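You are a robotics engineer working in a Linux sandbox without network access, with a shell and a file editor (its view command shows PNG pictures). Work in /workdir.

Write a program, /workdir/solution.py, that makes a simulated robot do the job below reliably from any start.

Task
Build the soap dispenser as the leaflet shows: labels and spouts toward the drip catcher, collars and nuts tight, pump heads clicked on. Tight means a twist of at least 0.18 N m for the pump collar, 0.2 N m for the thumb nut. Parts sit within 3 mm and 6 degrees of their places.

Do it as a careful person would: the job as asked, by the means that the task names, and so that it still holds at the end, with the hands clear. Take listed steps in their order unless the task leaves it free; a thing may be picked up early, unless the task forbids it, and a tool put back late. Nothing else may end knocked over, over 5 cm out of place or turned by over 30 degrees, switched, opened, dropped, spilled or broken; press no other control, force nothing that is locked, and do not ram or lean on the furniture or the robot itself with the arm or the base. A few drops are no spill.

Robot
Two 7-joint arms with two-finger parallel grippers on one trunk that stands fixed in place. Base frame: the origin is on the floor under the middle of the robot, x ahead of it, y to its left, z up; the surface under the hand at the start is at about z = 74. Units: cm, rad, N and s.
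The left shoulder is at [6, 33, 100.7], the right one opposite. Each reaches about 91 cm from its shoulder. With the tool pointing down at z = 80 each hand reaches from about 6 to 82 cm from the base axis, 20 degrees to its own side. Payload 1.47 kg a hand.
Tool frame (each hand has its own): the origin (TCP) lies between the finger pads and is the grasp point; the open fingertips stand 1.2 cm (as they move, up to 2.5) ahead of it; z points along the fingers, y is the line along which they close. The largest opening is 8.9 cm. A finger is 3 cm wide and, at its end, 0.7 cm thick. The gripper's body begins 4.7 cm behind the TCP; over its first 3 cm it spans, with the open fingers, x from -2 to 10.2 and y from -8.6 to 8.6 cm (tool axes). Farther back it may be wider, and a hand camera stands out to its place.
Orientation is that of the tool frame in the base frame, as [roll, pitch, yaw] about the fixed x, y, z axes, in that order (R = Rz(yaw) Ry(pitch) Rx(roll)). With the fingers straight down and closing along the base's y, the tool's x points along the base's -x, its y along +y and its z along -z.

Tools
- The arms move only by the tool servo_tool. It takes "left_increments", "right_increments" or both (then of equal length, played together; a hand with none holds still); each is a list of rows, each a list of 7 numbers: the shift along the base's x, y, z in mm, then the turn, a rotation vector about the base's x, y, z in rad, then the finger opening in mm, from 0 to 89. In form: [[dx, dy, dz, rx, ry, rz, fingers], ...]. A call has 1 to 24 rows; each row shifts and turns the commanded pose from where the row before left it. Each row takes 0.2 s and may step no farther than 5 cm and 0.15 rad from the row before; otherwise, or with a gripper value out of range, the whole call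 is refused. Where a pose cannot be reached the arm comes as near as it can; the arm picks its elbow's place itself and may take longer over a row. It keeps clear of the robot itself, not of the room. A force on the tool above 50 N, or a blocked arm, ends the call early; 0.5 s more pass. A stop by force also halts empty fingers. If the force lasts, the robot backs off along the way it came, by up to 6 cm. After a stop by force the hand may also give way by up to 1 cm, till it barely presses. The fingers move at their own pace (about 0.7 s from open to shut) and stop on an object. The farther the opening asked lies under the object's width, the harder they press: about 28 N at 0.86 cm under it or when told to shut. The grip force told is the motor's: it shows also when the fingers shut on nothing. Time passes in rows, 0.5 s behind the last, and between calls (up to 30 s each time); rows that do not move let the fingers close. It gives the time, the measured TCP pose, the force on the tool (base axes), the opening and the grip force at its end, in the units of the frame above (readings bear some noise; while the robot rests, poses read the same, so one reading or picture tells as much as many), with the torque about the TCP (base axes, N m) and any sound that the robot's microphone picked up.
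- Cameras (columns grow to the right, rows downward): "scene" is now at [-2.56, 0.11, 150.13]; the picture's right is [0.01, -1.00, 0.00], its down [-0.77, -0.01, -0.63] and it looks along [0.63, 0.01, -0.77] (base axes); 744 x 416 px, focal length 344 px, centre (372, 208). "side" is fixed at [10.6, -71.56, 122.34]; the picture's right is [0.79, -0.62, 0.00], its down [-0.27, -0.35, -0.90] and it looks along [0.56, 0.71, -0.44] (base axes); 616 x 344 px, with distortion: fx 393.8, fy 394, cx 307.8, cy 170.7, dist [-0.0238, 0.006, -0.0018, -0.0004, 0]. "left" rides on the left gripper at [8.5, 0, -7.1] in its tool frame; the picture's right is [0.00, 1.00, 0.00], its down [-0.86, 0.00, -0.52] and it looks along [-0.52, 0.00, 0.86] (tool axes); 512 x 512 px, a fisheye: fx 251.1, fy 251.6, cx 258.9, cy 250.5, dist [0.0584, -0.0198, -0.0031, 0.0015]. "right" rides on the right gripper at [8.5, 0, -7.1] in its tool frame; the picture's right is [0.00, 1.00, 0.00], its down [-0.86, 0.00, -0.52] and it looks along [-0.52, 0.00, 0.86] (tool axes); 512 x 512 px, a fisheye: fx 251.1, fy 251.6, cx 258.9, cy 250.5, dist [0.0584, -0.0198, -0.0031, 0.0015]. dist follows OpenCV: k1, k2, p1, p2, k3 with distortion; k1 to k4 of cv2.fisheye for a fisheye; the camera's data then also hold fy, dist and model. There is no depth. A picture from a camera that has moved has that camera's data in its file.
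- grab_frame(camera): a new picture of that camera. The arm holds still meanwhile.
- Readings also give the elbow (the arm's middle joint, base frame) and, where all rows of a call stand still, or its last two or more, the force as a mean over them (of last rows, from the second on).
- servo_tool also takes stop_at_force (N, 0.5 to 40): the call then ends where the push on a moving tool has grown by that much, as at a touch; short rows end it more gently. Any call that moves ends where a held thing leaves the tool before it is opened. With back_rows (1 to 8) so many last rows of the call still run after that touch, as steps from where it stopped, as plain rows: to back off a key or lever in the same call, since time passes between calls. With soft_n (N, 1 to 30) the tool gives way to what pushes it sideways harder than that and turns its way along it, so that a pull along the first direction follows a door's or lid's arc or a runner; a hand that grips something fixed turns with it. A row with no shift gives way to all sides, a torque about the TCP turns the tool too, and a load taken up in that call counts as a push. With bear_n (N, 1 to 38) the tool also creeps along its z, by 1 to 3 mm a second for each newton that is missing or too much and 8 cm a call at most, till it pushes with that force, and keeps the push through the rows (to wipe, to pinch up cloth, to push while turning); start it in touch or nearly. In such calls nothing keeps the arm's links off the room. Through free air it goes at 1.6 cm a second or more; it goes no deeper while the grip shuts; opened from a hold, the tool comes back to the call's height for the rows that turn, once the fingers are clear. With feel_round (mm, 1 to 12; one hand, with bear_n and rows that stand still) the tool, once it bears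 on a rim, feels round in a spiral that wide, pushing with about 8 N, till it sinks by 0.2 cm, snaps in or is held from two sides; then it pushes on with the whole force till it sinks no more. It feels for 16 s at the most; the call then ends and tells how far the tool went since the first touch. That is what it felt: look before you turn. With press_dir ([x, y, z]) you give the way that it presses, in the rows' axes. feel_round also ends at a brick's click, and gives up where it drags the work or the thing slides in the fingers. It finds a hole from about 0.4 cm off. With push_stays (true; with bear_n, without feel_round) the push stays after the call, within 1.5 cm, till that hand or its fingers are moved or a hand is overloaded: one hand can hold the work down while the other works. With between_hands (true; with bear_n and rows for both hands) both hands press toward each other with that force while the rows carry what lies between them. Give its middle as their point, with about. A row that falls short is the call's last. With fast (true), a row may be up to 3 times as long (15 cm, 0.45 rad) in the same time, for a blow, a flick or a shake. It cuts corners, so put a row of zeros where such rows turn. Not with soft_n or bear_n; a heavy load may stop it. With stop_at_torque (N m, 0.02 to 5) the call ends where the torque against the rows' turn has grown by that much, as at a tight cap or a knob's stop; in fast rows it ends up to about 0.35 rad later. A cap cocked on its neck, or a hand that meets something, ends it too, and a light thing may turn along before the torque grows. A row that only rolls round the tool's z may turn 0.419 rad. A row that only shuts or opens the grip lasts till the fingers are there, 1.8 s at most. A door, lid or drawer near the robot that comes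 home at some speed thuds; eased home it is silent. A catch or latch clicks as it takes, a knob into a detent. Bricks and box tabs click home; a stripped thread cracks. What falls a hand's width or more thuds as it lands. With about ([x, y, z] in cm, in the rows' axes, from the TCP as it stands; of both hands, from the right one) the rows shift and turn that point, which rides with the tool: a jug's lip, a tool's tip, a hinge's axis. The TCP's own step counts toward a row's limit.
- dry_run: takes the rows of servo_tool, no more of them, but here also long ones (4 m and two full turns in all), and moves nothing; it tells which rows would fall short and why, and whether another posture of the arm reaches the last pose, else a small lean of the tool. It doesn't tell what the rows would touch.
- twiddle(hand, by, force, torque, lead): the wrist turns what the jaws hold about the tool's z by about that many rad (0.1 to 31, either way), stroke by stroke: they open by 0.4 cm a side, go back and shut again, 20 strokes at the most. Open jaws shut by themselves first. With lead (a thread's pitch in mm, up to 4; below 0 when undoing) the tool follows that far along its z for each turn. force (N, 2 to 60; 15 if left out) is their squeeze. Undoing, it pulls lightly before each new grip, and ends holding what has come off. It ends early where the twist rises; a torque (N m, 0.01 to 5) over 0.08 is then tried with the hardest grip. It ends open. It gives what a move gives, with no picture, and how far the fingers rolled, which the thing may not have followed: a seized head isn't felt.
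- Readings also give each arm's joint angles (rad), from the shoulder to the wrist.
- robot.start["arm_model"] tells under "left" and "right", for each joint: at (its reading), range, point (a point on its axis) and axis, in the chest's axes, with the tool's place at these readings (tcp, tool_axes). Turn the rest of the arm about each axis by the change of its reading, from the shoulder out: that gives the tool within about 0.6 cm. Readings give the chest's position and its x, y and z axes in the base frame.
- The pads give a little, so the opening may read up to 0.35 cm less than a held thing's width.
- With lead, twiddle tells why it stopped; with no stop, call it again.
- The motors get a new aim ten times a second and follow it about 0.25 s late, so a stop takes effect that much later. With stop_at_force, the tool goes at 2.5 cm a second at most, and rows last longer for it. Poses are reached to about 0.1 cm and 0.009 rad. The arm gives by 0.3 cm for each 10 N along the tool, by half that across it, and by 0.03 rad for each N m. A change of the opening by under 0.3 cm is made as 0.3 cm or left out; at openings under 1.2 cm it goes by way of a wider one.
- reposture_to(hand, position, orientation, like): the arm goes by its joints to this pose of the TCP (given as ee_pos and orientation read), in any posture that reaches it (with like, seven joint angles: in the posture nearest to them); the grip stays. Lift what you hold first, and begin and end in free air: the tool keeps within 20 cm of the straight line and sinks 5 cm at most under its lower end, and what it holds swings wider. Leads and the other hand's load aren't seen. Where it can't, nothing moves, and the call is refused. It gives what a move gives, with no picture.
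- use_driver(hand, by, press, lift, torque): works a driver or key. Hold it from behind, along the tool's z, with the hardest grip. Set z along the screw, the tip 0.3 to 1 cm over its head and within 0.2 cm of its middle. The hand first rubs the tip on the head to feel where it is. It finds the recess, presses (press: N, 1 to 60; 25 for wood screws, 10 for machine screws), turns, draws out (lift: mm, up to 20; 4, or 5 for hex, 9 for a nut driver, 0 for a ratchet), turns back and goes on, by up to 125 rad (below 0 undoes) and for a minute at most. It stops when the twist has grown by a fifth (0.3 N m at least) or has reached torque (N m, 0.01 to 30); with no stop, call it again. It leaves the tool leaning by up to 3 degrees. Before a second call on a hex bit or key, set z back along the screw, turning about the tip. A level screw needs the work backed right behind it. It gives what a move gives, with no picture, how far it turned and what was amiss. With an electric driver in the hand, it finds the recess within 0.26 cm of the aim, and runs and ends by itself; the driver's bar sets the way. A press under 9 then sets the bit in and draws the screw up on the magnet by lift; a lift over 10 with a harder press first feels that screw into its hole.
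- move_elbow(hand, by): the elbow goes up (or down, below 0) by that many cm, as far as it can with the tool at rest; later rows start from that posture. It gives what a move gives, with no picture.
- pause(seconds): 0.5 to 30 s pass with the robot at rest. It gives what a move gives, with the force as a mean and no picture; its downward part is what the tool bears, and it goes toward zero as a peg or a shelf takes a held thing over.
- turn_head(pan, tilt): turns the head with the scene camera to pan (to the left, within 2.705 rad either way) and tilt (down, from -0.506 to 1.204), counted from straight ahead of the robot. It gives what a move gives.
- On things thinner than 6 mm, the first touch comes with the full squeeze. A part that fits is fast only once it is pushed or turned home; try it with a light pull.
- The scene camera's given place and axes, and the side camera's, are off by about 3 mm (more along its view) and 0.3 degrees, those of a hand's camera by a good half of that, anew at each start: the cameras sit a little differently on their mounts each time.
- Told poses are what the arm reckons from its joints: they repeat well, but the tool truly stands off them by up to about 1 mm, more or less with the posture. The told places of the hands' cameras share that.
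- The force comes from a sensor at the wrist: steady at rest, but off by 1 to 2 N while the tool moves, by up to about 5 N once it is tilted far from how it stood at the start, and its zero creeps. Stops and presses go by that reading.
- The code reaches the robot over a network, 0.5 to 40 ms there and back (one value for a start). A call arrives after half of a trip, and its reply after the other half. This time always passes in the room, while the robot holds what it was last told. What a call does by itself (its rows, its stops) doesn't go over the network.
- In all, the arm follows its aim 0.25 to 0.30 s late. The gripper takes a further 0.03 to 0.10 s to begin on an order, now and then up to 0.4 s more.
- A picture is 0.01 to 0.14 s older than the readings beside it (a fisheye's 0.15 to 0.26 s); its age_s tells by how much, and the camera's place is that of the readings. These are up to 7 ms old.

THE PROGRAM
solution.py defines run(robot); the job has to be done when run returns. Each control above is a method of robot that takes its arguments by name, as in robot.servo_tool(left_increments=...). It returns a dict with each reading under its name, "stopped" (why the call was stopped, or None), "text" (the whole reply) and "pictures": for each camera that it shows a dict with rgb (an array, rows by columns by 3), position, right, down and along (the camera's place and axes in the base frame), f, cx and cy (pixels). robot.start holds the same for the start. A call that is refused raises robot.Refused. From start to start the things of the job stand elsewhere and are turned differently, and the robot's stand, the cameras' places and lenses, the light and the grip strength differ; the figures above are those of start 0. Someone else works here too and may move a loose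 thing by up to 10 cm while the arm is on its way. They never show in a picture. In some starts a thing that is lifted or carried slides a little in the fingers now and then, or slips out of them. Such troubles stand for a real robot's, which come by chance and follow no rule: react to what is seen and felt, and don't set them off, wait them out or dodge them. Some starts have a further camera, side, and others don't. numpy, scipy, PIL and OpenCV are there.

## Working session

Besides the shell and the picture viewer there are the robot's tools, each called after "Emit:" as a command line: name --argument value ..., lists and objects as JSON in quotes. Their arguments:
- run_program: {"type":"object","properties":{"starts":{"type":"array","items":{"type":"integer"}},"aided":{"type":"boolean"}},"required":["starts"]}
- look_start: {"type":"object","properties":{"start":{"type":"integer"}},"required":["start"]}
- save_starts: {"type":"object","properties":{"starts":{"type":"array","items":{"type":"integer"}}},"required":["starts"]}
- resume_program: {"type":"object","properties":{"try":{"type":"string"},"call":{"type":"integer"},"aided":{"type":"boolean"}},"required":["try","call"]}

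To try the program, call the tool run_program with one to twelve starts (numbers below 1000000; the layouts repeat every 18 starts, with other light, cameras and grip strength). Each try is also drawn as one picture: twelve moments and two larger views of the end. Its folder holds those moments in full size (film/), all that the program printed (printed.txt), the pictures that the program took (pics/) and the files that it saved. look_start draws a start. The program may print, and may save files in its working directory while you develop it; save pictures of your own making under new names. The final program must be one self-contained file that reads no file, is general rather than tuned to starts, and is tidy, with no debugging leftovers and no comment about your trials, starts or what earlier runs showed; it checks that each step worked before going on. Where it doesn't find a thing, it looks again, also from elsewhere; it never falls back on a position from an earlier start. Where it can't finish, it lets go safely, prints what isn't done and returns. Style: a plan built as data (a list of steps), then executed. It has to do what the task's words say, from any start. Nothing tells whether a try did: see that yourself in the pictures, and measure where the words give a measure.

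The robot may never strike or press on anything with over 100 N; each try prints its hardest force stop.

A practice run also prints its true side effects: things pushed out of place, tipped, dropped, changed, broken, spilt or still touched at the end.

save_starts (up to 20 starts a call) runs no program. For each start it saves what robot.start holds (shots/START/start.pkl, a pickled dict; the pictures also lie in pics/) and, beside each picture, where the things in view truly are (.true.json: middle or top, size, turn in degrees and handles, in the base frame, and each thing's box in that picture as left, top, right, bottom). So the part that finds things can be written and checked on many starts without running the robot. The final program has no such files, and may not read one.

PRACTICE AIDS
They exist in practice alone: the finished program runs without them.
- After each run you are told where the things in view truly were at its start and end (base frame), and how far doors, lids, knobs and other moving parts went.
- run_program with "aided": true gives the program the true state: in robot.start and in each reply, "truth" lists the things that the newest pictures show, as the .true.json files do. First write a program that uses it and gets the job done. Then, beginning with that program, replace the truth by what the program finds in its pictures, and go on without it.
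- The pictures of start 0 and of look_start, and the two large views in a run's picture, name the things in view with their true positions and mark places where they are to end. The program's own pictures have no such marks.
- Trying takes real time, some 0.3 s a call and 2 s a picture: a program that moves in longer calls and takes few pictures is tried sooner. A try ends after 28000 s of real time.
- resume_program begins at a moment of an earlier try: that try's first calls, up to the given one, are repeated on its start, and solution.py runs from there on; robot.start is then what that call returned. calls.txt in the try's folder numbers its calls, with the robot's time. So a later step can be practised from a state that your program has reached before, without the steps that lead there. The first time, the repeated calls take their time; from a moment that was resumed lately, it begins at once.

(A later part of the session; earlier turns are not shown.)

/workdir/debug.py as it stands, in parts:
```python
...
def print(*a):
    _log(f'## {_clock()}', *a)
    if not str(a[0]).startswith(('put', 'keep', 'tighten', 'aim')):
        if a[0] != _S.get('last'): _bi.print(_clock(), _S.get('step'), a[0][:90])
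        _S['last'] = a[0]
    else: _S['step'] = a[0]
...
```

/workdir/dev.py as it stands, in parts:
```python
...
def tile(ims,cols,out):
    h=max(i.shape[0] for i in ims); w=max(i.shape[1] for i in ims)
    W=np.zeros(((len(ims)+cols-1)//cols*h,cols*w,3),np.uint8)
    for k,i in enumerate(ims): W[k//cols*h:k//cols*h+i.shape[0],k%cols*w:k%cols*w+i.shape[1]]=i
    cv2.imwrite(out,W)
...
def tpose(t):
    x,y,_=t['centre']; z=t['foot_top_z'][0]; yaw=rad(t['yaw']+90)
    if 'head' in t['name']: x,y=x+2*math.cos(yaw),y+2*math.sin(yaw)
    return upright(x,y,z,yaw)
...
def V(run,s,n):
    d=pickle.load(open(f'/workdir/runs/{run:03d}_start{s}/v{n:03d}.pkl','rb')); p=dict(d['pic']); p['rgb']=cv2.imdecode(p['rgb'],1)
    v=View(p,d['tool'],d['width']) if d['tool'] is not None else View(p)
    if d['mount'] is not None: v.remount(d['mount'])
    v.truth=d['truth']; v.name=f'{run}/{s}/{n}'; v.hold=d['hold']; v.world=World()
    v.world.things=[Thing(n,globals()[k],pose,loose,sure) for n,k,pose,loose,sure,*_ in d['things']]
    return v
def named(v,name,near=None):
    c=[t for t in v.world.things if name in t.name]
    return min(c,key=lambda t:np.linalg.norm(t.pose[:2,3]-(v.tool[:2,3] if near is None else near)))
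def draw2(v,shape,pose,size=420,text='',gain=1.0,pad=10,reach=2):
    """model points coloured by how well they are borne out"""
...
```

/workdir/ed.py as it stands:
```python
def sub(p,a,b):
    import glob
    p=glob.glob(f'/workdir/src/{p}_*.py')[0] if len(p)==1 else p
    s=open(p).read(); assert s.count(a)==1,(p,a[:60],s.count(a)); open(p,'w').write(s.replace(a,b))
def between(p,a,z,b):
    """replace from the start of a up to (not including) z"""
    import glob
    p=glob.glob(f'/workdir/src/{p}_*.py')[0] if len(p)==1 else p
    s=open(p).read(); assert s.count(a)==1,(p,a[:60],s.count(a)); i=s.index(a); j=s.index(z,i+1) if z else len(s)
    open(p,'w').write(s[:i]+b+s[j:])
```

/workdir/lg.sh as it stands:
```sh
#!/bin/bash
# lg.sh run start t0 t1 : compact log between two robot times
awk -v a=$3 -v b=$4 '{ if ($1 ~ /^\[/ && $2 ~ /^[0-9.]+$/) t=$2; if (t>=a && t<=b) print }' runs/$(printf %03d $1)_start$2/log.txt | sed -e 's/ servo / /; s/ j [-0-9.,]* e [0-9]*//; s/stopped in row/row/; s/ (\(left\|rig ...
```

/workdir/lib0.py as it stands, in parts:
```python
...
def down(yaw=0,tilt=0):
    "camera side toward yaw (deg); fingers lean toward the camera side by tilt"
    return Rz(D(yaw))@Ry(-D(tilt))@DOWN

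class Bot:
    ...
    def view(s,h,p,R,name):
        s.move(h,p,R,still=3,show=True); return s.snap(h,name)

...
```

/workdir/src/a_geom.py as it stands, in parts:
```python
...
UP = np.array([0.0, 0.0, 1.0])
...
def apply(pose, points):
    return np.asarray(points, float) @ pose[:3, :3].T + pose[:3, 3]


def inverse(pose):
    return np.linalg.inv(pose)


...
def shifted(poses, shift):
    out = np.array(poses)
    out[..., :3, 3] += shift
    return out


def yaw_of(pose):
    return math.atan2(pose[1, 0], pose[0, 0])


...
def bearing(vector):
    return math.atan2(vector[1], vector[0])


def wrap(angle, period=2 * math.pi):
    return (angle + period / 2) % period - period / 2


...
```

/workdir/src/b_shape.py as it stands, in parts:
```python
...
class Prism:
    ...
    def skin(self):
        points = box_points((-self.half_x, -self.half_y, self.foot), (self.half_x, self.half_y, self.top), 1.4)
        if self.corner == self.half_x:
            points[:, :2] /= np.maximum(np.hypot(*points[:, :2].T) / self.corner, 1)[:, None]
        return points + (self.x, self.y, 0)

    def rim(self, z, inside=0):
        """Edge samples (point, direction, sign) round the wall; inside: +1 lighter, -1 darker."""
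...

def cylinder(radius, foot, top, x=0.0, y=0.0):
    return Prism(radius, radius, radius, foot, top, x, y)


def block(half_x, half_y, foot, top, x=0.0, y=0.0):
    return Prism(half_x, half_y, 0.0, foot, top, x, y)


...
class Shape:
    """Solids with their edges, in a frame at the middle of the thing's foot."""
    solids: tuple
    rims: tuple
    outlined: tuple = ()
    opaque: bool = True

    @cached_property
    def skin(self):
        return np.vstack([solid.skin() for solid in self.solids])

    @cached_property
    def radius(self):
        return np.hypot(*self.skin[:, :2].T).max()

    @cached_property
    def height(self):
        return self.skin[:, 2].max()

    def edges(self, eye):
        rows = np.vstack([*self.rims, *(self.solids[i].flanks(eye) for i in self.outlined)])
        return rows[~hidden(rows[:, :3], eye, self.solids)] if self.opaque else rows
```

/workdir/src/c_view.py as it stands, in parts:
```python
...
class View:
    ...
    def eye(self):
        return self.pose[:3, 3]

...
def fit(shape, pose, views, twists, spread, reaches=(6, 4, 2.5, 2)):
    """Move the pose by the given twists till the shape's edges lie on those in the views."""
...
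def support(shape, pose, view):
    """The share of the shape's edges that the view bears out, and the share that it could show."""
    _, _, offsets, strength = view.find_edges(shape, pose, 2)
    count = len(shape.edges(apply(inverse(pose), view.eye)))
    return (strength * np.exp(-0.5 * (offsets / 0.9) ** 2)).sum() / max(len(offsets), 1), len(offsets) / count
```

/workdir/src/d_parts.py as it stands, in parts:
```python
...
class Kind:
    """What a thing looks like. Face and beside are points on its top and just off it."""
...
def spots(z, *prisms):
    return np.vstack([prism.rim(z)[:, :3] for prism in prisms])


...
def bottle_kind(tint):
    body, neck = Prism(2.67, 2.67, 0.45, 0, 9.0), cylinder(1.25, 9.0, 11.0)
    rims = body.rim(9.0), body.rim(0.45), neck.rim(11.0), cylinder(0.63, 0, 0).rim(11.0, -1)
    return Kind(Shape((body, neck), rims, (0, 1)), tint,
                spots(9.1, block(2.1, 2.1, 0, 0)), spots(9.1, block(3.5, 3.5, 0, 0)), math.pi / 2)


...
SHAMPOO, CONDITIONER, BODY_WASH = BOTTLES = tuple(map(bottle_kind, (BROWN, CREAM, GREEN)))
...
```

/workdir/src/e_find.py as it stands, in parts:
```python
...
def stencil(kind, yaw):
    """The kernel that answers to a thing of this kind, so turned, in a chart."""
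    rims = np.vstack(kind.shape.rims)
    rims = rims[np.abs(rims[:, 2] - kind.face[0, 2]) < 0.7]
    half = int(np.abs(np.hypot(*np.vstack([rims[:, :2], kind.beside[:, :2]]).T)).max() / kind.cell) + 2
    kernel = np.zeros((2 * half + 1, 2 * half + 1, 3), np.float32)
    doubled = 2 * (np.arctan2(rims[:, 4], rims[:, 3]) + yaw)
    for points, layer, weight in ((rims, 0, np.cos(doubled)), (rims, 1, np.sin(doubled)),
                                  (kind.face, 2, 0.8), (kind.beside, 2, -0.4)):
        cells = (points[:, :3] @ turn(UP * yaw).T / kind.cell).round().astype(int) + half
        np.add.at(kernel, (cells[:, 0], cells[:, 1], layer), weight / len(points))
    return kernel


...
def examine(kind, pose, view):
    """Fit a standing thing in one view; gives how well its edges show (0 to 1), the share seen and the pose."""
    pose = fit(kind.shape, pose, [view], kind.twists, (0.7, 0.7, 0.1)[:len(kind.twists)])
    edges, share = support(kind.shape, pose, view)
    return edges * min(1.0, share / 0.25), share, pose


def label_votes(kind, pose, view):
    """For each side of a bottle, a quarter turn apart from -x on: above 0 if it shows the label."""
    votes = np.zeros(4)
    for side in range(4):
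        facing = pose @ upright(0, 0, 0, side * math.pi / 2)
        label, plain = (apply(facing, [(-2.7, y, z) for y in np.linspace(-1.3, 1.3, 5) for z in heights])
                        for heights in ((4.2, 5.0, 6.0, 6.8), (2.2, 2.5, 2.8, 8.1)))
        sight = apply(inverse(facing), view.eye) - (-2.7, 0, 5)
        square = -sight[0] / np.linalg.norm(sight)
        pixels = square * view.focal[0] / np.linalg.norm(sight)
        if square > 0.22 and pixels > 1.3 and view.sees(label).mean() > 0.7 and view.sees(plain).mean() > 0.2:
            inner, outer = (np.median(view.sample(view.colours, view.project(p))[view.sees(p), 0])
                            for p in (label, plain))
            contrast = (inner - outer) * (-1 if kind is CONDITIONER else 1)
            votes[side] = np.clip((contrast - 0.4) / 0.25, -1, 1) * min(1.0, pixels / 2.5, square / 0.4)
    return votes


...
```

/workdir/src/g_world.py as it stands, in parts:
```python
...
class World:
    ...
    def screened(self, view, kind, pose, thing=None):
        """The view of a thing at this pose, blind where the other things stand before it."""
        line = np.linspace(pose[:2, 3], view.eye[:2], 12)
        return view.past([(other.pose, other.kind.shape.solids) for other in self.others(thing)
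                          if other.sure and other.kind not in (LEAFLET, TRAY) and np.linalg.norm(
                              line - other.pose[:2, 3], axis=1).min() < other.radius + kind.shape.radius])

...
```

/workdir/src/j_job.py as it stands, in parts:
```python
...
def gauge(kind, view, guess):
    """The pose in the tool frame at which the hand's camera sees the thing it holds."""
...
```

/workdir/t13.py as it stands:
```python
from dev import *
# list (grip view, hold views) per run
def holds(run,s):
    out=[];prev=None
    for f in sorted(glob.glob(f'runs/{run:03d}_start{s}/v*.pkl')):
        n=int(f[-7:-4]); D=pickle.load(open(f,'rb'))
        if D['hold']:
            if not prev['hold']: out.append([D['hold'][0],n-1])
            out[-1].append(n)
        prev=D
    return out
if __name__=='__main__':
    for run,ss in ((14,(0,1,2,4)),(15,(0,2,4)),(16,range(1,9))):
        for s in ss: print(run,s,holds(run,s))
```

View /workdir/v/a.png

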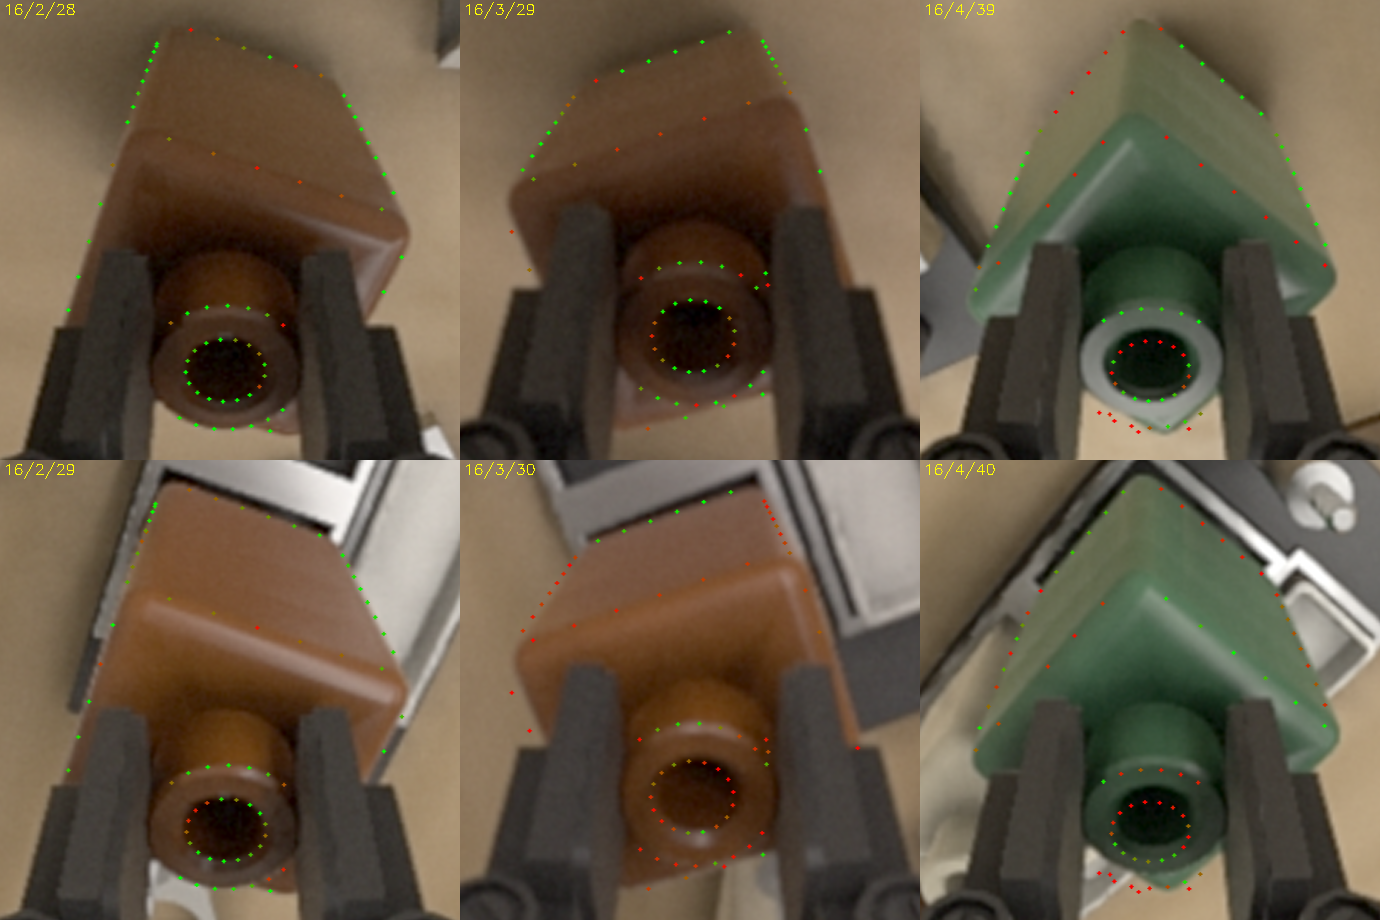

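```bash
cd /workdir; python - <<'E'
from ed import *
sub('b','''def cylinder(radius''','''class Pebble(Prism):
    """A box that is rounded along all its edges."""

    @cached_property
    def core(self):
        half = np.array([self.half_x, self.half_y, (self.top - self.foot) / 2])
        return np.array([self.x, self.y, self.foot + half[2]]), half - self.corner

    def holds(self, points, slack):
        middle, half = self.core
        return np.linalg.norm(np.maximum(np.abs(points - middle) - half, 0), axis=-1) < self.corner + slack

    def flanks(self, eye):
        """Edge samples all round the outline that is seen from the eye."""
        (middle, half), rows = self.core, []
        for axis, first, second, side in product(range(3), *[(-1, 1)] * 3):
            along, u, v = np.roll(np.eye(3), -axis, 0) * [[1], [first], [second]]
            edge = middle + half * (u + v)
            sight = (eye - edge) @ np.array([u, v]).T
            angle = wrap(bearing(sight) + side * math.acos(min(1.0, self.corner / np.linalg.norm(sight))))
            if 0 <= angle <= math.pi / 2:
                edge = edge + self.corner * (u * math.cos(angle) + v * math.sin(angle))
                rows += [(*(edge + s * half * along), *along, 0) for s in np.linspace(-0.95, 0.95, 9)]
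        return np.reshape(rows, (-1, 7))


def cylinder(radius''')
sub('b','''    opaque: bool = True
''','''    opaque: bool = True
    soft_rims: tuple = ()      # good for finding the thing, too soft to measure by
''')
sub('e','rims = np.vstack(kind.shape.rims)','rims = np.vstack(kind.shape.rims + kind.shape.soft_rims)')
E
cat > t15.py <<'E'
from dev import *
from t13 import holds
OLD={k:k.shape for k in BOTTLES}
def mk(h=2.67,r=0.45,top=9.0,foot=0.0,nr=1.25,nt=11.0,hole=0.63,hz=11.0,rr=1.25):
    body,neck=Pebble(h,h,r,foot,top),cylinder(nr,9.0,nt)
    return Shape((body,neck),(cylinder(rr,0,0).rim(nt),cylinder(hole,0,0).rim(hz,-1)),(0,1))
def data():
    out=[]
    for run,ss in ((15,(0,4)),(16,range(1,9))):
        for s in ss:
            seen=set()
            for name,a,*r in holds(run,s):
                if name in('shampoo','conditioner','body wash') and name not in seen:
                    seen.add(name)
                    vs=[V(run,s,n) for n in (a-2,a-1)]; th=named(vs[1],name)
                    T=[t for t in vs[1].truth if name in t['name']]
                    if not T: continue
                    out.append((name,[v.world.screened(v,th.kind,th.pose,named(v,name)) for v in vs],tpose(T[0]),th.kind))
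    return out
def score(shape,D,verbose=False):
    tot=[];err=[]
    for name,vs,tp,k in D:
        p=fit(shape,tp,vs,k.twists,(.5,.5,.1),(4,2.5,2))
        m=[support(shape,p,v)[0] for v in vs]; tot.append(m)
        e=[np.r_[(q[:2,3]-tp[:2,3]),math.degrees(wrap(yaw_of(q)-yaw_of(tp)))] for q in [p]+([fit(shape,tp,[v],k.twists,(.5,.5,.1),(4,2.5,2)) for v in vs] if verbose else [])]
        err.append(np.concatenate(e))
        if verbose>1: print(vs[0].name,name[:5],np.round(m,2),np.round(err[-1],2))
    return np.mean(tot),np.sqrt((np.array(err)**2).mean(0))
if __name__=='__main__':
    D=data(); print(len(D))
    print('old',score(SHAMPOO.shape,D,1)); print('new',score(mk(),D,1))
    P=dict(h=2.67,r=0.45,top=9.0,foot=0.0,nr=1.25,nt=11.0,hole=0.63,hz=11.0,rr=1.25)
    for rnd in range(2):
        for key,st in (('r',.08),('h',.025),('top',.1),('foot',.08),('nr',.025),('rr',.03),('nt',.08),('hole',.025),('hz',.08)):
            c=[(score(mk(**{**P,key:P[key]+k*st}),D)[0],P[key]+k*st) for k in (-2,-1,0,1,2)]
            P[key]=round(max(c)[1],3); print(key,np.round([x[0] for x in c],3),P[key],flush=True)
    print(P,score(mk(**P),D,2))
E
time python t15.py
```

```text
23
old (np.float64(0.7559472533703123), array([0.078, 0.078, 0.735, 0.083, 0.075, 0.665, 0.084, 0.085, 0.813]))
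new (np.float64(0.7123126379670647), array([0.081, 0.067, 0.922, 0.09 , 0.072, 0.965, 0.081, 0.076, 0.894]))
r [0.712 0.713 0.712 0.709 0.708] 0.37
h [0.688 0.709 0.713 0.702 0.679] 2.67
top [0.692 0.699 0.713 0.735 0.751] 9.2
foot [0.742 0.747 0.751 0.756 0.758] 0.16
nr [0.747 0.756 0.758 0.756 0.746] 1.25
rr [0.737 0.757 0.758 0.73  0.689] 1.25
nt [0.726 0.752 0.758 0.74  0.701] 11.0
hole [0.724 0.747 0.758 0.749 0.725] 0.63
hz [0.753 0.766 0.758 0.727 0.701] 10.92
r [0.698 0.742 0.766 0.765 0.749] 0.37
h [0.732 0.76  0.766 0.737 0.69 ] 2.67
top [0.727 0.752 0.766 0.751 0.719] 9.2
foot [0.762 0.764 0.766 0.765 0.763] 0.16
nr [0.755 0.763 0.766 0.762 0.755] 1.25
rr [0.747 0.763 0.766 0.741 0.702] 1.25
nt [0.745 0.77  0.766 0.73  0.696] 10.92
hole [0.724 0.752 0.77  0.765 0.743] 0.63
hz [0.753 0.76  0.77  0.752 0.719] 10.92
15/0/22 shamp [0.8  0.75] [-0.08  0.04  0.18 -0.07  0.08  0.13 -0.09  0.02  0.61]
15/0/27 condi [0.93 0.81] [-0.06 -0.01  0.65 -0.06 -0.01  0.65 -0.06 -0.01 -0.22]
15/0/32 body  [0.76 0.79] [-0.04  0.03  0.26 -0.03  0.    0.44 -0.05  0.04  0.31]
15/4/23 shamp [0.72 0.75] [-0.04  0.04 -0.3   0.04  0.04  0.13 -0.11  0.05  0.05]
15/4/28 condi [0.48 0.86] [-0.   -0.07  0.54  0.07  0.01  0.43 -0.   -0.08  0.6 ]
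16/1/19 shamp [0.76 0.7 ] [ 0.1   0.02  0.18  0.1   0.01 -0.03  0.1   0.04  0.94]
16/1/25 condi [0.76 0.72] [-0.04 -0.01 -1.8  -0.05 -0.01 -1.55 -0.03 -0.   -1.71]
16/1/31 body  [0.8  0.74] [-0.04  0.08  0.22 -0.03  0.07  0.42 -0.04  0.11 -0.12]
16/2/26 shamp [0.78 0.74] [-0.08 -0.01  0.55 -0.09 -0.01  0.6  -0.07 -0.    1.01]
16/2/48 condi [0.87 0.76] [-0.12 -0.05 -1.07 -0.12 -0.04 -0.94 -0.13 -0.05 -1.23]
16/2/55 body  [0.71 0.79] [-0.01  0.03  0.22 -0.01  0.06  0.35 -0.02  0.01  0.  ]
16/3/27 shamp [0.72 0.67] [0.03 0.08 1.07 0.03 0.04 1.39 0.02 0.09 1.79]
16/4/25 shamp [0.89 0.77] [-0.08  0.04  0.28 -0.1   0.03  0.11 -0.07  0.05  0.3 ]
16/4/31 condi [0.87 0.71] [ 0.02 -0.11  0.16  0.02 -0.13  0.19  0.03 -0.09 -1.52]
16/4/37 body  [0.79 0.7 ] [ 0.03 -0.06  0.11  0.01 -0.04  0.24  0.05 -0.08 -0.41]
16/5/23 shamp [0.81 0.77] [-0.03  0.09 -0.11 -0.02  0.09  0.19 -0.04  0.07  0.14]
16/6/21 shamp [0.89 0.82] [-0.18 -0.08 -0.46 -0.18 -0.06 -0.23 -0.17 -0.11 -0.6 ]
16/6/32 condi [0.88 0.77] [-0.02 -0.02 -0.58 -0.02 -0.03 -0.1  -0.02 -0.01 -0.97]
16/6/38 body  [0.82 0.76] [-0.04  0.07 -0.37 -0.03  0.08 -0.25 -0.06  0.06 -0.44]
16/7/22 shamp [0.82 0.69] [ 0.16 -0.04 -0.13  0.16 -0.03 -0.    0.15 -0.05  0.16]
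16/7/28 condi [0.83 0.76] [ 0.08 -0.01  0.71  0.08 -0.01 -0.15  0.09 -0.01  1.04]
16/7/40 body  [0.76 0.72] [0.03 0.15 0.03 0.03 0.16 0.03 0.04 0.16 0.54]
16/8/45 shamp [0.69 0.73] [0.01 0.24 0.15 0.02 0.21 0.16 0.01 0.26 0.36]
{'h': 2.67, 'r': 0.37, 'top': 9.2, 'foot': 0.16, 'nr': 1.25, 'nt': 10.92, 'hole': 0.63, 'hz': 10.92, 'rr': 1.25} (np.float64(0.7701412843497559), array([0.074, 0.08 , 0.597, 0.076, 0.075, 0.552, 0.077, 0.085, 0.835]))
real	0m59.970s
user	0m59.761s
sys	0m0.299s
```

```bash
cd /workdir; python - <<'E'
from ed import *
between('d','def bottle_kind(tint):','def tube_kind','''def bottle_kind(tint):
    body, neck = Pebble(2.67, 2.67, 0.38, 0.12, 9.2), cylinder(1.25, 9.2, 10.95)
    rims = neck.rim(10.95), cylinder(0.63, 0, 0).rim(10.95, -1)
    return Kind(Shape((body, neck), rims, (0, 1), soft_rims=(body.rim(9.0),)), tint,
                spots(9.2, block(2.1, 2.1, 0, 0)), spots(9.2, block(3.5, 3.5, 0, 0)), math.pi / 2)


''')
E
grep -n "skin\[:, 2\] == 0" src/*; for r in 14 15 16; do python slides.py $r; done
```

```text
src/h_plan.py:64:        outline = kind.shape.skin[kind.shape.skin[:, 2] == 0][::2]
runs/014_start0 holds 1
runs/014_start1 holds 2
runs/014_start2 holds 1
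runs/014_start4 holds 2
runs/015_start0 holds 9
runs/015_start2 holds 0
runs/015_start4 holds 10
016_start1 v022 shampoo d [-0.13 -0.09  0.43] yaw 0 tilt 0 w 2.39 2.39
runs/016_start1 holds 4
runs/016_start2 holds 14
runs/016_start3 holds 2
runs/016_start4 holds 5
runs/016_start5 holds 2
runs/016_start6 holds 5
016_start7 v025 shampoo d [0.31 0.1  0.09] yaw 0 tilt 0 w 2.48 2.48
runs/016_start7 holds 11
016_start8 v048 shampoo d [-0.28 -0.06 -0.06] yaw 0 tilt 0 w 2.48 2.48
runs/016_start8 holds 2
```

```bash
cd /workdir; python - <<'E'
from ed import *
sub('h','kind.shape.skin[:, 2] == 0','kind.shape.skin[:, 2] < 0.2')
E
cat > t16.py <<'E'
from dev import *
from t13 import holds
def g2(kind,view,guess,spread,reaches=(10,6,4,2.5,2)):
    pose, tool = view.tool @ guess, view.tool
    across = tool[:3, 1]
    axes = [across, np.cross(across, pose[:3, 2]), pose[:3, 2]]
    twists = np.array([*(np.r_[axis, 0, 0, 0] for axis in tool[:3, :3].T),
                       *(np.r_[np.cross(axis, pose[:3, 3] - tool[:3, 3]), axis] for axis in axes)])
    p=fit(kind.shape, pose, [view], twists, spread, reaches)
    return inverse(tool) @ p, support(kind.shape,p,view)[0]
def d(a,b):
    x=a@inverse(b); return np.r_[apply(x,(0,0,1.5))-(0,0,1.5),np.degrees(Rotation.from_matrix(x[:3,:3]).as_rotvec())]
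f=lambda x:' '.join(f'{v:5.2f}' for v in x)
for run,ss in ((15,(0,4)),(16,range(1,9))):
    for s in ss:
        for name,a,b,*r in holds(run,s):
            va,vb=V(run,s,a),V(run,s,b); k=named(vb,name).kind; pose=vb.hold[1]
            p=fit(k.shape,va.tool@pose,[va],k.twists,(.3,.3,.01)[:len(k.twists)]); pose=inverse(va.tool)@p
            m0=support(k.shape,p,va)[0]
            s0,m1=g2(k,va,pose,(.15,.05,.15,1e-4,1e-4,1e-4),(3,2))
            m2=support(k.shape,vb.tool@s0,vb)[0]
            t,m3=g2(k,vb,s0,(.4,.03,.4,1e-4,1e-4,1e-4))
            u,m4=g2(k,vb,s0,(.4,.03,.4,.1,.02,.05 if k.period else 1e-4))
            print(f'{run}/{s}/{b:<3}',f'{name[-7:]:7}',f([m0,m1]),'|',f(d(s0,pose)[[0,2]]),'|',f([m2,m3-m2,m4-m2]),'|',f(d(t,s0)[[0,2]]),'|',f(d(u,s0)[[0,2,3,4,5]]))
E
python t16.py
```

```text
15/0/16  catcher  0.76  0.75 |  0.00  0.02 |  0.54  0.17  0.23 |  0.04  0.18 |  0.08  0.03 -0.30 -1.52 -0.18
15/0/25  shampoo  0.67  0.68 | -0.00  0.00 |  0.74 -0.00 -0.10 |  0.06 -0.07 |  0.10 -0.13  0.07  1.21 -0.28
15/0/30  itioner  0.74  0.76 |  0.01 -0.02 |  0.69  0.02  0.03 |  0.04 -0.02 |  0.11 -0.06 -0.12 -0.13  1.01
15/0/35  dy wash  0.87  0.86 |  0.00 -0.00 |  0.37  0.45  0.44 | -0.14 -0.01 | -0.15 -0.01 -0.27  0.04  0.26
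15/0/40  mp tube  0.68  0.71 | -0.01  0.01 |  0.47  0.25  0.26 | -0.00  0.07 |  0.03  0.04 -0.01 -0.40 -0.00
15/0/44  mp tube  0.61  0.62 | -0.01  0.01 |  0.60  0.07  0.06 | -0.07  0.09 | -0.03  0.04 -0.01 -0.98 -0.00
15/0/48  mp tube  0.58  0.60 | -0.01  0.01 |  0.49  0.14  0.11 | -0.02  0.06 |  0.01  0.03 -0.06 -0.58 -0.02
15/0/54   collar  0.68  0.69 | -0.00  0.00 |  0.35  0.17  0.31 |  0.06  0.09 |  0.19 -0.09 -0.58  1.83 -0.16
15/0/64   collar  0.68  0.68 |  0.01 -0.00 |  0.57  0.09  0.18 |  0.14 -0.07 |  0.15 -0.14 -0.32  2.20 -0.06
15/4/19  catcher  0.85  0.85 |  0.00  0.02 |  0.49  0.16  0.24 | -0.02  0.17 |  0.02  0.10 -0.22 -1.09 -0.41
15/4/26  shampoo  0.65  0.66 | -0.02  0.02 |  0.73 -0.01  0.03 |  0.04 -0.05 | -0.01 -0.00 -0.26  0.67  0.16
15/4/31  itioner  0.82  0.86 |  0.02 -0.04 |  0.75  0.03  0.04 |  0.03  0.01 |  0.05 -0.01  0.02 -0.09  0.45
15/4/35  itioner  0.80  0.84 |  0.03 -0.05 |  0.76 -0.16 -0.10 |  0.03 -0.25 | -0.05 -0.16 -0.00  0.77  0.43
15/4/39  itioner  0.82  0.84 |  0.02 -0.03 |  0.77  0.02 -0.10 | -0.01 -0.02 | -0.10 -0.17 -0.05  0.79  0.38
15/4/43  itioner  0.82  0.84 |  0.02 -0.03 |  0.79  0.02  0.03 |  0.01 -0.04 |  0.01 -0.04 -0.02  0.03  0.60
15/4/47  itioner  0.82  0.84 |  0.02 -0.04 |  0.73  0.05 -0.09 |  0.06 -0.04 | -0.03 -0.18  0.04  0.78  0.57
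15/4/51  itioner  0.77  0.80 |  0.03 -0.03 |  0.60  0.09  0.20 | -0.03 -0.00 | -0.03 -0.01 -0.49  0.36  0.91
15/4/55  itioner  0.83  0.85 |  0.02 -0.03 |  0.76  0.02 -0.11 |  0.05 -0.03 | -0.07 -0.16  0.10  0.92  0.19
15/4/59  itioner  0.82  0.87 |  0.02 -0.04 |  0.79  0.02 -0.12 |  0.01 -0.02 | -0.05 -0.20  0.12  0.59  0.30
16/1/17  catcher  0.83  0.82 |  0.00  0.01 |  0.50  0.23  0.31 |  0.07  0.18 |  0.11  0.12 -0.18 -1.15 -0.21
16/1/22  shampoo  0.74  0.74 | -0.01  0.01 |  0.46  0.22  0.23 | -0.08  0.43 | -0.06  0.42  0.21 -0.16 -0.16
16/1/28  itioner  0.68  0.75 |  0.04 -0.06 |  0.57  0.09  0.14 |  0.06 -0.01 |  0.10 -0.05  0.03 -0.12 -1.31
16/1/34  dy wash  0.72  0.73 | -0.01  0.01 |  0.60  0.06  0.04 |  0.03 -0.06 |  0.02 -0.09 -0.63  1.15  1.10
16/2/24  catcher  0.80  0.80 | -0.00 -0.00 |  0.46  0.23  0.28 |  0.04  0.19 |  0.08  0.11 -0.03 -1.31 -0.32
16/2/29  shampoo  0.75  0.75 |  0.00 -0.01 |  0.63  0.06  0.07 |  0.11 -0.07 |  0.17 -0.13  1.71  2.81  0.86
16/2/37  shampoo  0.74  0.74 | -0.00  0.00 |  0.54  0.15  0.12 |  0.07  0.00 |  0.21 -0.12  1.55  2.77  0.13
16/2/45  shampoo  0.74  0.74 |  0.01 -0.01 |  0.68  0.10 -0.01 |  0.10 -0.06 |  0.06 -0.02 -0.31  2.67 -0.29
16/2/51  itioner  0.76  0.76 | -0.00  0.00 |  0.57  0.09  0.08 |  0.12 -0.09 |  0.21 -0.13 -0.83  1.02 -0.59
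16/2/58  dy wash  0.82  0.82 | -0.00  0.00 |  0.53  0.15 -0.02 | -0.04 -0.04 | -0.15  0.06 -0.07 -1.19 -1.04
16/2/68  mp tube  0.61  0.62 | -0.01  0.01 |  0.44  0.15  0.15 | -0.01  0.06 | -0.00  0.05 -0.05 -0.38 -0.01
16/2/73  mp tube  0.57  0.57 | -0.00  0.00 |  0.51  0.04  0.03 | -0.07  0.07 | -0.04  0.03 -0.02 -0.91 -0.00
16/2/78  mp tube  0.54  0.56 | -0.01  0.01 |  0.41  0.03  0.10 | -0.03  0.06 | -0.01  0.05  0.09 -0.97  0.02
16/2/83   collar  0.63  0.63 | -0.01  0.01 |  0.59 -0.00  0.11 |  0.07 -0.04 |  0.13 -0.16  0.39  3.16  0.07
16/2/88   collar  0.73  0.73 |  0.00  0.00 |  0.58  0.08  0.15 |  0.18 -0.12 |  0.20 -0.15  0.13  1.90 -0.00
16/2/93   collar  0.77  0.77 |  0.00 -0.00 |  0.70  0.04  0.17 |  0.04 -0.05 |  0.19 -0.18 -0.44  1.41 -0.00
16/2/98  ock bar  0.78  0.82 |  0.03 -0.05 |  0.70  0.05  0.11 |  0.08 -0.06 |  0.09 -0.11 -0.23  0.55  0.14
16/2/103 umb nut  0.91  0.92 |  0.03 -0.03 |  0.87  0.11  0.12 |  0.00 -0.04 | -0.02 -0.02  0.02 -0.45  0.00
16/3/22  catcher  0.67  0.69 | -0.00 -0.03 |  0.56  0.05  0.05 |  0.02  0.21 |  0.03  0.01  0.19 -1.50 -0.04
16/3/30  shampoo  0.64  0.65 | -0.01  0.01 |  0.32  0.05  0.31 |  0.34 -0.19 |  0.11 -0.06 -1.66  2.40 -0.70
16/4/20  catcher  0.82  0.82 |  0.01  0.02 |  0.49  0.09  0.21 | -0.05  0.03 |  0.02  0.13  0.04 -0.91 -0.67
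16/4/28  shampoo  0.66  0.66 | -0.00  0.00 |  0.62  0.07  0.08 |  0.02 -0.06 |  0.03 -0.07  0.32  0.31 -0.01
16/4/34  itioner  0.83  0.84 |  0.01 -0.02 |  0.30  0.26  0.33 | -0.09 -0.07 | -0.09 -0.08 -1.41  2.18  0.64
16/4/40  dy wash  0.71  0.71 |  0.01 -0.01 |  0.40  0.33  0.27 |  0.16 -0.05 |  0.12 -0.02 -1.06  1.69 -0.58
16/4/48  dy wash  0.70  0.69 |  0.01 -0.02 |  0.49  0.29  0.21 |  0.11 -0.02 |  0.18 -0.09 -1.27  1.54 -0.40
16/5/21  catcher  0.71  0.74 | -0.00 -0.03 |  0.57  0.13  0.17 |  0.02  0.16 |  0.06  0.03 -0.46 -1.39 -0.32
16/5/26  shampoo  0.83  0.83 | -0.00  0.00 |  0.77  0.02  0.07 | -0.04  0.02 | -0.01 -0.00 -0.12 -0.12  0.85
16/6/17  catcher  0.76  0.76 |  0.00  0.01 |  0.51  0.17  0.23 |  0.05  0.22 |  0.07  0.09 -0.40 -1.16 -0.17
16/6/24  shampoo  0.74  0.74 | -0.01  0.01 |  0.68  0.06  0.06 |  0.00 -0.04 |  0.00 -0.04  0.27 -0.06  0.11
16/6/29  shampoo  0.75  0.76 |  0.01 -0.02 |  0.41  0.21  0.38 |  0.18 -0.07 | -0.01  0.11 -0.44  0.92  0.03
16/6/35  itioner  0.74  0.75 |  0.02 -0.02 |  0.39  0.09  0.28 | -0.07 -0.05 |  0.03 -0.13  0.86 -0.23  0.23
16/6/41  dy wash  0.80  0.80 | -0.01  0.01 |  0.76  0.03  0.03 |  0.03 -0.05 |  0.02 -0.04  0.16  0.09 -0.36
16/7/17  catcher  0.78  0.80 | -0.01 -0.03 |  0.53  0.06  0.15 |  0.04  0.01 |  0.12  0.08  0.13 -1.08 -0.58
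16/7/25  shampoo  0.74  0.74 | -0.01  0.02 |  0.31  0.27  0.36 |  0.14  0.03 |  0.10  0.04  0.96  1.21 -0.46
16/7/31  itioner  0.79  0.84 |  0.05 -0.05 |  0.57  0.08  0.17 |  0.07 -0.03 | -0.00  0.02  0.18  0.40  0.58
16/7/43  dy wash  0.70  0.76 | -0.05  0.06 |  0.67 -0.12 -0.11 |  0.01 -0.24 | -0.13 -0.05  0.13  0.84  0.47
16/7/49  mp tube  0.60  0.60 | -0.01  0.01 |  0.54  0.04  0.08 | -0.05  0.08 | -0.05  0.05  0.00 -0.85  0.00
16/7/54  mp tube  0.68  0.68 | -0.01  0.01 |  0.65  0.02  0.03 | -0.02  0.03 |  0.00 -0.00  0.03 -0.60  0.01
16/7/59  mp tube  0.70  0.71 | -0.01  0.01 |  0.68  0.02  0.02 | -0.06  0.05 | -0.05  0.02 -0.09 -0.75 -0.04
16/7/64   collar  0.67  0.68 |  0.02 -0.02 |  0.70  0.06  0.06 |  0.09 -0.05 |  0.09 -0.06 -0.07  0.63 -0.02
16/7/69   collar  0.66  0.67 |  0.01 -0.01 |  0.68  0.03  0.16 |  0.10 -0.08 |  0.12 -0.13  0.24  2.26  0.02
16/7/74   collar  0.73  0.74 |  0.02 -0.02 |  0.69  0.01  0.02 |  0.06 -0.03 |  0.07 -0.05  0.05  0.39 -0.00
16/7/83  ock bar  0.69  0.75 |  0.04 -0.05 |  0.69 -0.00 -0.00 | -0.00  0.01 |  0.00 -0.00  0.17  0.07  0.39
16/8/17  catcher  0.86  0.84 | -0.00 -0.02 |  0.62  0.17 -0.15 |  0.02  0.20 | -0.05 -0.05 -0.00  0.30 -1.35
16/8/48  shampoo  0.73  0.76 | -0.02  0.02 |  0.54  0.06  0.14 |  0.05 -0.02 |  0.00  0.04 -0.41  0.66  0.03
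```

```bash
cd /workdir; grep -h "left th" runs/01[456]*/log.txt | cut -c1-110; for s in 1 2 3 4 5 6 7 8; do echo "== $s"; grep "^##" runs/016_start$s/log.txt | grep -v "put the\|keep the\|tighten\|Not done" | cut -c1-80 | head -8; done; ./lg.sh 16 5 215 235 | head -30
```

```text
## 270.9 Not done: put the shampoo bottle in place; put the conditioner bottle in place; put the body wash bot
## 304.5 Not done: put the shampoo bottle in place; put the conditioner bottle in place; put the body wash bot
## 242.5 Not done: put the shampoo bottle in place; put the conditioner bottle in place; put the body wash bot
## 352.1 Not done: put the shampoo bottle in place; put the conditioner bottle in place; put the body wash bot
## 642.8 Not done: put the conditioner collar in place; tighten the conditioner collar; put the body wash coll
## 111.5 Not done: keep the body wash bottle in reach; put the drip catcher in place; put the shampoo bottle i
## 447.6 Not done: put the conditioner bottle in place; put the body wash bottle in place; put the shampoo tub
## 311.1 Not done: put the body wash bottle in place; put the shampoo tube in place; put the conditioner tube 
[47] 126.4 l servo n9  p 41.98,3.11,84.22 a -79.3,0,-0.1 F -0.1,-0.2,0 w 0.0 j 0.1,0.8,-0.7 e 129 stopped in r
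## 821.6 put the left thumb nut in place
## 928.5 Not done: put the left thumb nut in place; tighten the left thumb nut; put the shampoo head in place;
[128] 356.2 l servo n9  p 81.47,29.36,93.43 a -0.1,16.3,0.3 F -0.4,0,0.2 w 0.0 j 0.3,1.1,-0.1 e 114 stopped in
## 533.6 Not done: put the shampoo bottle in place; put the conditioner bottle in place; put the body wash bot
## 437.4 Not done: put the body wash bottle in place; put the shampoo tube in place; put the conditioner tube 
## 215.6 Not done: put the shampoo bottle in place; put the conditioner bottle in place; put the body wash bot
## 352.1 Not done: put the body wash bottle in place; put the shampoo tube in place; put the conditioner tube 
[234] 521.3 l servo n9  p 63.6,36.37,82.86 a -87.4,8,0.3 F -0.2,0,0.4 w 0.0 j 0.3,0.9,-1.8 e 124 stopped in ro
## 698.9 Not done: put the right thumb nut in place; tighten the right thumb nut; put the left thumb nut in pl
## 349.9 Not done: put the shampoo bottle in place; put the conditioner bottle in place; put the body wash bot
== 1
## 280.0   again: the label of the body wash isn't to be seen
## 286.8   again: the label of the body wash isn't to be seen
## 293.6   again: the label of the body wash isn't to be seen
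## 300.5   again: the label of the body wash isn't to be seen
## 307.2   again: the label of the body wash isn't to be seen
## 307.2 Stopped: the label of the body wash isn't to be seen
== 2
## 126.4   again: it slipped out of the fingers
## 258.6   again: the shampoo doesn't go down to its seat
## 370.2   again: the shampoo doesn't go down to its seat
## 540.6   again: it doesn't sit right in the fingers
## 833.0   again: the fingers didn't shut on it
## 854.6   again: the fingers didn't shut on it
## 876.3   again: the fingers didn't shut on it
## 897.9   again: the fingers didn't shut on it
== 3
## 129.1   again: it has been moved
## 312.6   again: the shampoo doesn't go down to its seat
## 356.2   again: it slipped out of the fingers
## 415.2   again: the shampoo isn't to be seen
## 471.7   again: the shampoo isn't to be seen
## 529.3   again: the shampoo isn't to be seen
## 529.3 Stopped: the shampoo isn't to be seen
== 4
## 355.4   again: the body wash doesn't go down to its seat
## 412.7   again: the label of the body wash isn't to be seen
## 419.6   again: the label of the body wash isn't to be seen
## 426.5   again: the label of the body wash isn't to be seen
## 433.3   again: the label of the body wash isn't to be seen
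## 433.3 Stopped: the label of the body wash isn't to be seen
== 5
## 184.9   again: the label of the shampoo isn't to be seen
## 191.6   again: the label of the shampoo isn't to be seen
## 198.3   again: the label of the shampoo isn't to be seen
## 205.0   again: the label of the shampoo isn't to be seen
## 211.7   again: the label of the shampoo isn't to be seen
## 211.7 Stopped: the label of the shampoo isn't to be seen
== 6
## 320.6   again: the label of the body wash isn't to be seen
## 327.4   again: the label of the body wash isn't to be seen
## 334.3   again: the label of the body wash isn't to be seen
## 341.2   again: the label of the body wash isn't to be seen
## 348.2   again: the label of the body wash isn't to be seen
## 348.2 Stopped: the label of the body wash isn't to be seen
== 7
## 240.1   again: it has been moved
## 521.3   again: it slipped out of the fingers
## 583.5   again: the fingers didn't shut on it
## 609.6   again: the fingers didn't shut on it
## 636.1   again: the fingers didn't shut on it
## 662.7   again: the fingers didn't shut on it
## 688.8   again: the fingers didn't shut on it
## 688.8 Stopped: the fingers didn't shut on it
== 8
## 179.0   again: it doesn't sit right in the fingers
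## 216.1   again: it has been moved
## 252.1   again: it has been moved
## 316.2   again: the label of the shampoo isn't to be seen
## 344.3   again: the label of the shampoo isn't to be seen
## 344.3 Stopped: the label of the shampoo isn't to be seen
[92] 215.6 l n16  p 42.04,46.05,105.96 a 0,15.1,0.1 F 1.2,0.3,0.4 w 8.88
## 215.6 Not done: put the shampoo bottle in place; put the conditioner bottle in place; put the body wash bottle in place; put the shampoo tube in place; put the conditi
```

```bash
cd /workdir; ./lg.sh 16 5 172 186 | tail -12; cat > t14.py <<'E'
from dev import *
ims=[]
for run,s,a,n in ((16,5,28,'shampoo'),(16,1,36,'body'),(16,6,43,'body')):
    v=V(run,s,a); th=named(v,n); sv=v.world.screened(v,th.kind,th.pose,th)
    print([ (np.round(p[:3,3]),len(so)) for p,so in sv.screens], examine(th.kind,th.pose,sv)[:2], label_votes(th.kind,th.pose,sv), label_votes(th.kind,th.pose,v),v.eye)
    ims.append(draw2(sv,th.kind.shape,th.pose,size=460,gain=1.3,pad=40))
tile(ims,3,'v/a.png')
E
python t14.py
```

```text
[69] 176.1 l n19 stop=5 p 64.87,17.09,87.43 a 10.1,8.3,-0.4 F 1.2,0.2,-1.7 w 2.48 row 16: TOUCH
   lower over 0.03 goal [64.89 17.05 87.4 ]
[70] 177.5 l n3  p 64.87,17.09,87.44 a 10.1,8.3,-0.4 F 0.7,0.3,0.4 w 4.37
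[71] 180.0 l n10  p 64.83,17.11,94.39 a 10.1,8.3,-0.4 F 0.2,-0.3,-0.1 w 4.37
  look v027 left
   confirm shampoo m0.77 s0.92 (64.90,17.11,75.20 y0.1 t0.0) -> (64.95,17.02,75.20 y-0.9 t0.0) TRUE [65.0, 17.0] z[75.2, 86.2] y-1.0 t0
   base m0.81 s0.65 (64.95,10.01,74.00 y0.1 t0.0)
[73] 183.3 l n13  p 42.65,23.04,91.98 a -14.6,17,0 F 1,-0.1,0.5 w 4.37
[74] 184.9 l n3  p 42.66,23.03,91.99 a -14.6,17,0 F 1.1,-0.1,0.4 w 8.88
  look v028 left
   pin shampoo False m0.24 s0.09 (65.28,17.30,75.20 y-3.5 t0.0) TRUE [65.0, 17.0] z[75.2, 86.2] y-1.0 t0
## 184.9   again: the label of the shampoo isn't to be seen
[(array([65., 10., 74.]), 7), (array([59., 10., 75.]), 1)] (np.float64(0.17331723431612983), 0.08) [1. 0. 0. 0.] [1. 0. 0. 0.] [ 48.52   21.512 100.952]
[(array([ 65., -10.,  74.]), 7), (array([ 65., -10.,  75.]), 2), (array([ 59., -10.,  75.]), 1)] (np.float64(0.16521117782741013), 0.08) [1. 0. 0. 0.] [1. 0. 0. 0.] [ 48.657 -21.404 101.212]
[(array([ 65., -10.,  74.]), 7), (array([ 65., -10.,  75.]), 2), (array([49., -5., 74.]), 1), (array([ 59., -10.,  75.]), 1)] (np.float64(0.19685309243428528), 0.08) [1. 0. 0. 0.] [1. 0. 0. 0.] [ 48.401 -21.328 101.325]
```

View /workdir/v/a.png

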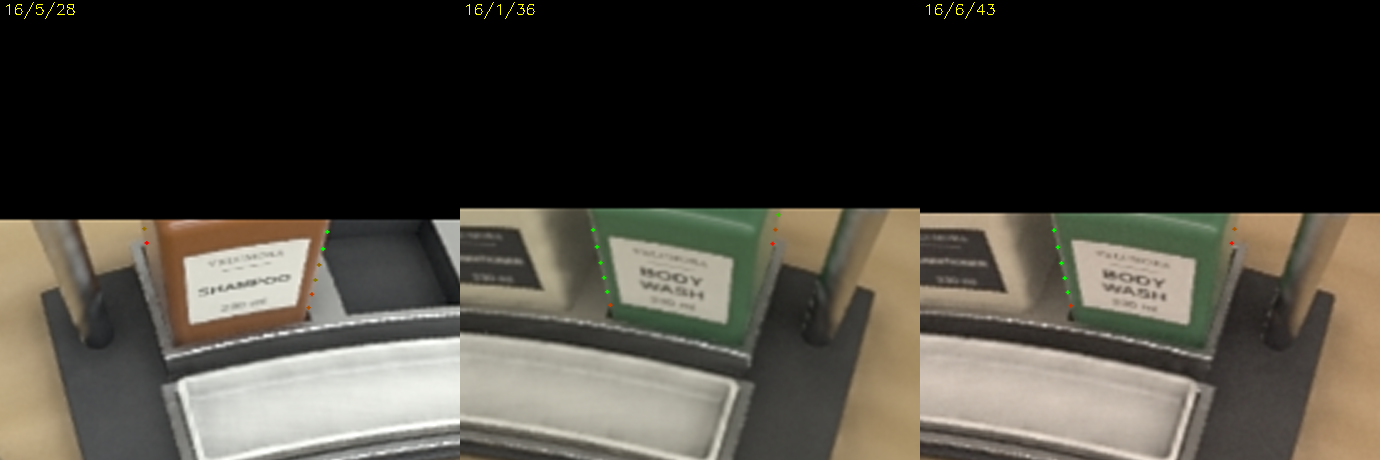

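```bash
cd /workdir; python - <<'E'
from ed import *
sub('e','''def label_votes(kind''','''def sinking(kind, pose, view):
    """How far under this pose the view shows a thing that can only have gone straight down."""
    tries = [fit(kind.shape, shifted(pose, -depth * UP), [view], np.eye(6)[:3], (0.1, 0.1, 0.2), (5, 3, 2))
             for depth in (0, 0.4, 0.8, 1.2)]
    best = max(tries, key=lambda p: support(kind.shape, p, view)[0] - 0.15 * abs(p[2, 3] - pose[2, 3]))
    sight = apply(pose, kind.face).mean(0) - view.eye
    shift, up = np.cross([(pose - best)[:3, 3], UP], sight)
    return shift @ up / (up @ up)


def label_votes(kind''')
E
cat > t16.py <<'E'
from dev import *
from t13 import holds
f=lambda x:' '.join(f'{v:5.2f}' for v in x)
out={}
for run,ss in ((15,(0,4)),(16,range(1,9))):
    for s in ss:
        for name,a,b,*r in holds(run,s):
            va,vb=V(run,s,a),V(run,s,b); k=named(vb,name).kind; pose=vb.hold[1]
            p=fit(k.shape,va.tool@pose,[va],k.twists,(.3,.3,.01)[:len(k.twists)]); pose=inverse(va.tool)@p
            r=[sinking(k,shifted(vb.tool@pose,z*UP),vb)-z for z in (0,.3,.6,1.0)]
            out.setdefault(name,[]).append(r)
            if np.abs(r).max()>.15: print(f'{run}/{s}/{b:<3}',name,f(r))
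for n,r in out.items(): print(n,len(r),f(np.median(r,0)),f(np.std(r,0)))
E
time python t16.py
```

```text
15/0/16  drip catcher  0.34  0.20  0.25  0.25
15/0/35  body wash -0.15 -0.15 -0.15 -0.14
15/4/19  drip catcher  0.32  0.18  0.23  0.23
15/4/26  shampoo  0.12  0.34  0.21  0.20
16/1/17  drip catcher  0.33  0.36  0.25 -1.08
16/1/22  shampoo  0.40  0.41  0.41  0.40
16/1/34  body wash -0.13 -0.15 -0.15 -0.15
16/2/24  drip catcher  0.31  0.24  0.26  0.26
16/3/22  drip catcher  0.34  0.17  0.20  0.20
16/4/20  drip catcher  0.31  0.37  0.20  0.20
16/4/28  shampoo  0.57  0.58  0.59  0.57
16/4/34  conditioner -0.18 -0.18 -0.17 -0.17
16/5/21  drip catcher  0.24  0.16  0.19  0.19
16/6/17  drip catcher  0.36  0.24  0.28  0.28
16/6/24  shampoo  3.85  3.70  2.96  2.87
16/6/35  conditioner -0.72 -0.84 -0.80 -0.78
16/7/17  drip catcher  0.28  0.34  0.20  0.20
16/7/25  shampoo  0.23  0.20  0.20  0.20
16/7/83  lock bar -0.16 -0.23 -0.20 -0.20
16/8/17  drip catcher  0.09  0.17  0.23  0.23
drip catcher 10  0.32  0.22  0.23  0.21  0.08  0.08  0.03  0.39
shampoo 13  0.09  0.08  0.08  0.08  1.00  0.96  0.77  0.75
conditioner 14  0.01  0.01 -0.00 -0.00  0.19  0.22  0.21  0.20
body wash 7 -0.02 -0.03 -0.03 -0.03  0.10  0.10  0.10  0.10
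pump tube 9  0.05  0.04  0.04  0.04  0.04  0.04  0.04  0.04
pump collar 8  0.02  0.01  0.02  0.01  0.04  0.05  0.05  0.04
lock bar 2 -0.08 -0.12 -0.11 -0.11  0.08  0.11  0.09  0.09
thumb nut 1 -0.04 -0.05 -0.05 -0.05  0.00  0.00  0.00  0.00
real	0m13.500s
user	0m13.500s
sys	0m0.188s
```

```bash
cd /workdir; python - <<'E'
from ed import *
sub('e','''    shift, up = np.cross([(pose - best)[:3, 3], UP], sight)
    return shift @ up / (up @ up)
''','''    gauge = UP - 0.7 * sight * sight[2] / (sight @ sight)      # a camera is least sure along its line of sight
    return (pose - best)[:3, 3] @ gauge / gauge[2]
''')
E
time python t16.py
```

```text
15/0/16  drip catcher  0.31  0.18  0.23  0.23
15/4/19  drip catcher  0.33  0.18  0.23  0.23
15/4/26  shampoo -0.02 -0.22 -0.15 -0.15
16/1/17  drip catcher  0.30  0.34  0.23 -1.04
16/1/22  shampoo  0.43  0.44  0.45  0.40
16/1/34  body wash -0.07 -0.18 -0.15 -0.15
16/2/24  drip catcher  0.29  0.22  0.25  0.25
16/3/22  drip catcher  0.32  0.16  0.19  0.19
16/3/30  shampoo  0.07  0.10  0.15  0.15
16/4/20  drip catcher  0.32  0.38  0.21  0.21
16/4/28  shampoo -0.04 -0.21 -0.14 -0.14
16/5/21  drip catcher  0.23  0.15  0.18  0.18
16/6/17  drip catcher  0.33  0.22  0.26  0.26
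16/6/35  conditioner -0.07 -0.28 -0.21 -0.21
16/7/17  drip catcher  0.27  0.31  0.18  0.18
16/7/59  pump tube  0.17  0.04  0.08  0.08
16/8/17  drip catcher  0.08  0.16  0.22  0.22
drip catcher 10  0.31  0.20  0.22  0.22  0.07  0.08  0.03  0.38
shampoo 13  0.02  0.02  0.03  0.03  0.12  0.16  0.15  0.14
conditioner 14 -0.02 -0.04 -0.05 -0.05  0.04  0.08  0.06  0.06
body wash 7 -0.03 -0.04 -0.02 -0.02  0.06  0.07  0.07  0.07
pump tube 9  0.05  0.07  0.09  0.09  0.04  0.02  0.04  0.04
pump collar 8  0.01 -0.04 -0.02 -0.02  0.03  0.03  0.03  0.03
lock bar 2 -0.05 -0.08 -0.07 -0.07  0.01  0.02  0.02  0.02
thumb nut 1 -0.04 -0.07 -0.06 -0.06  0.00  0.00  0.00  0.00
real	0m17.314s
user	0m16.717s
sys	0m0.172s
```

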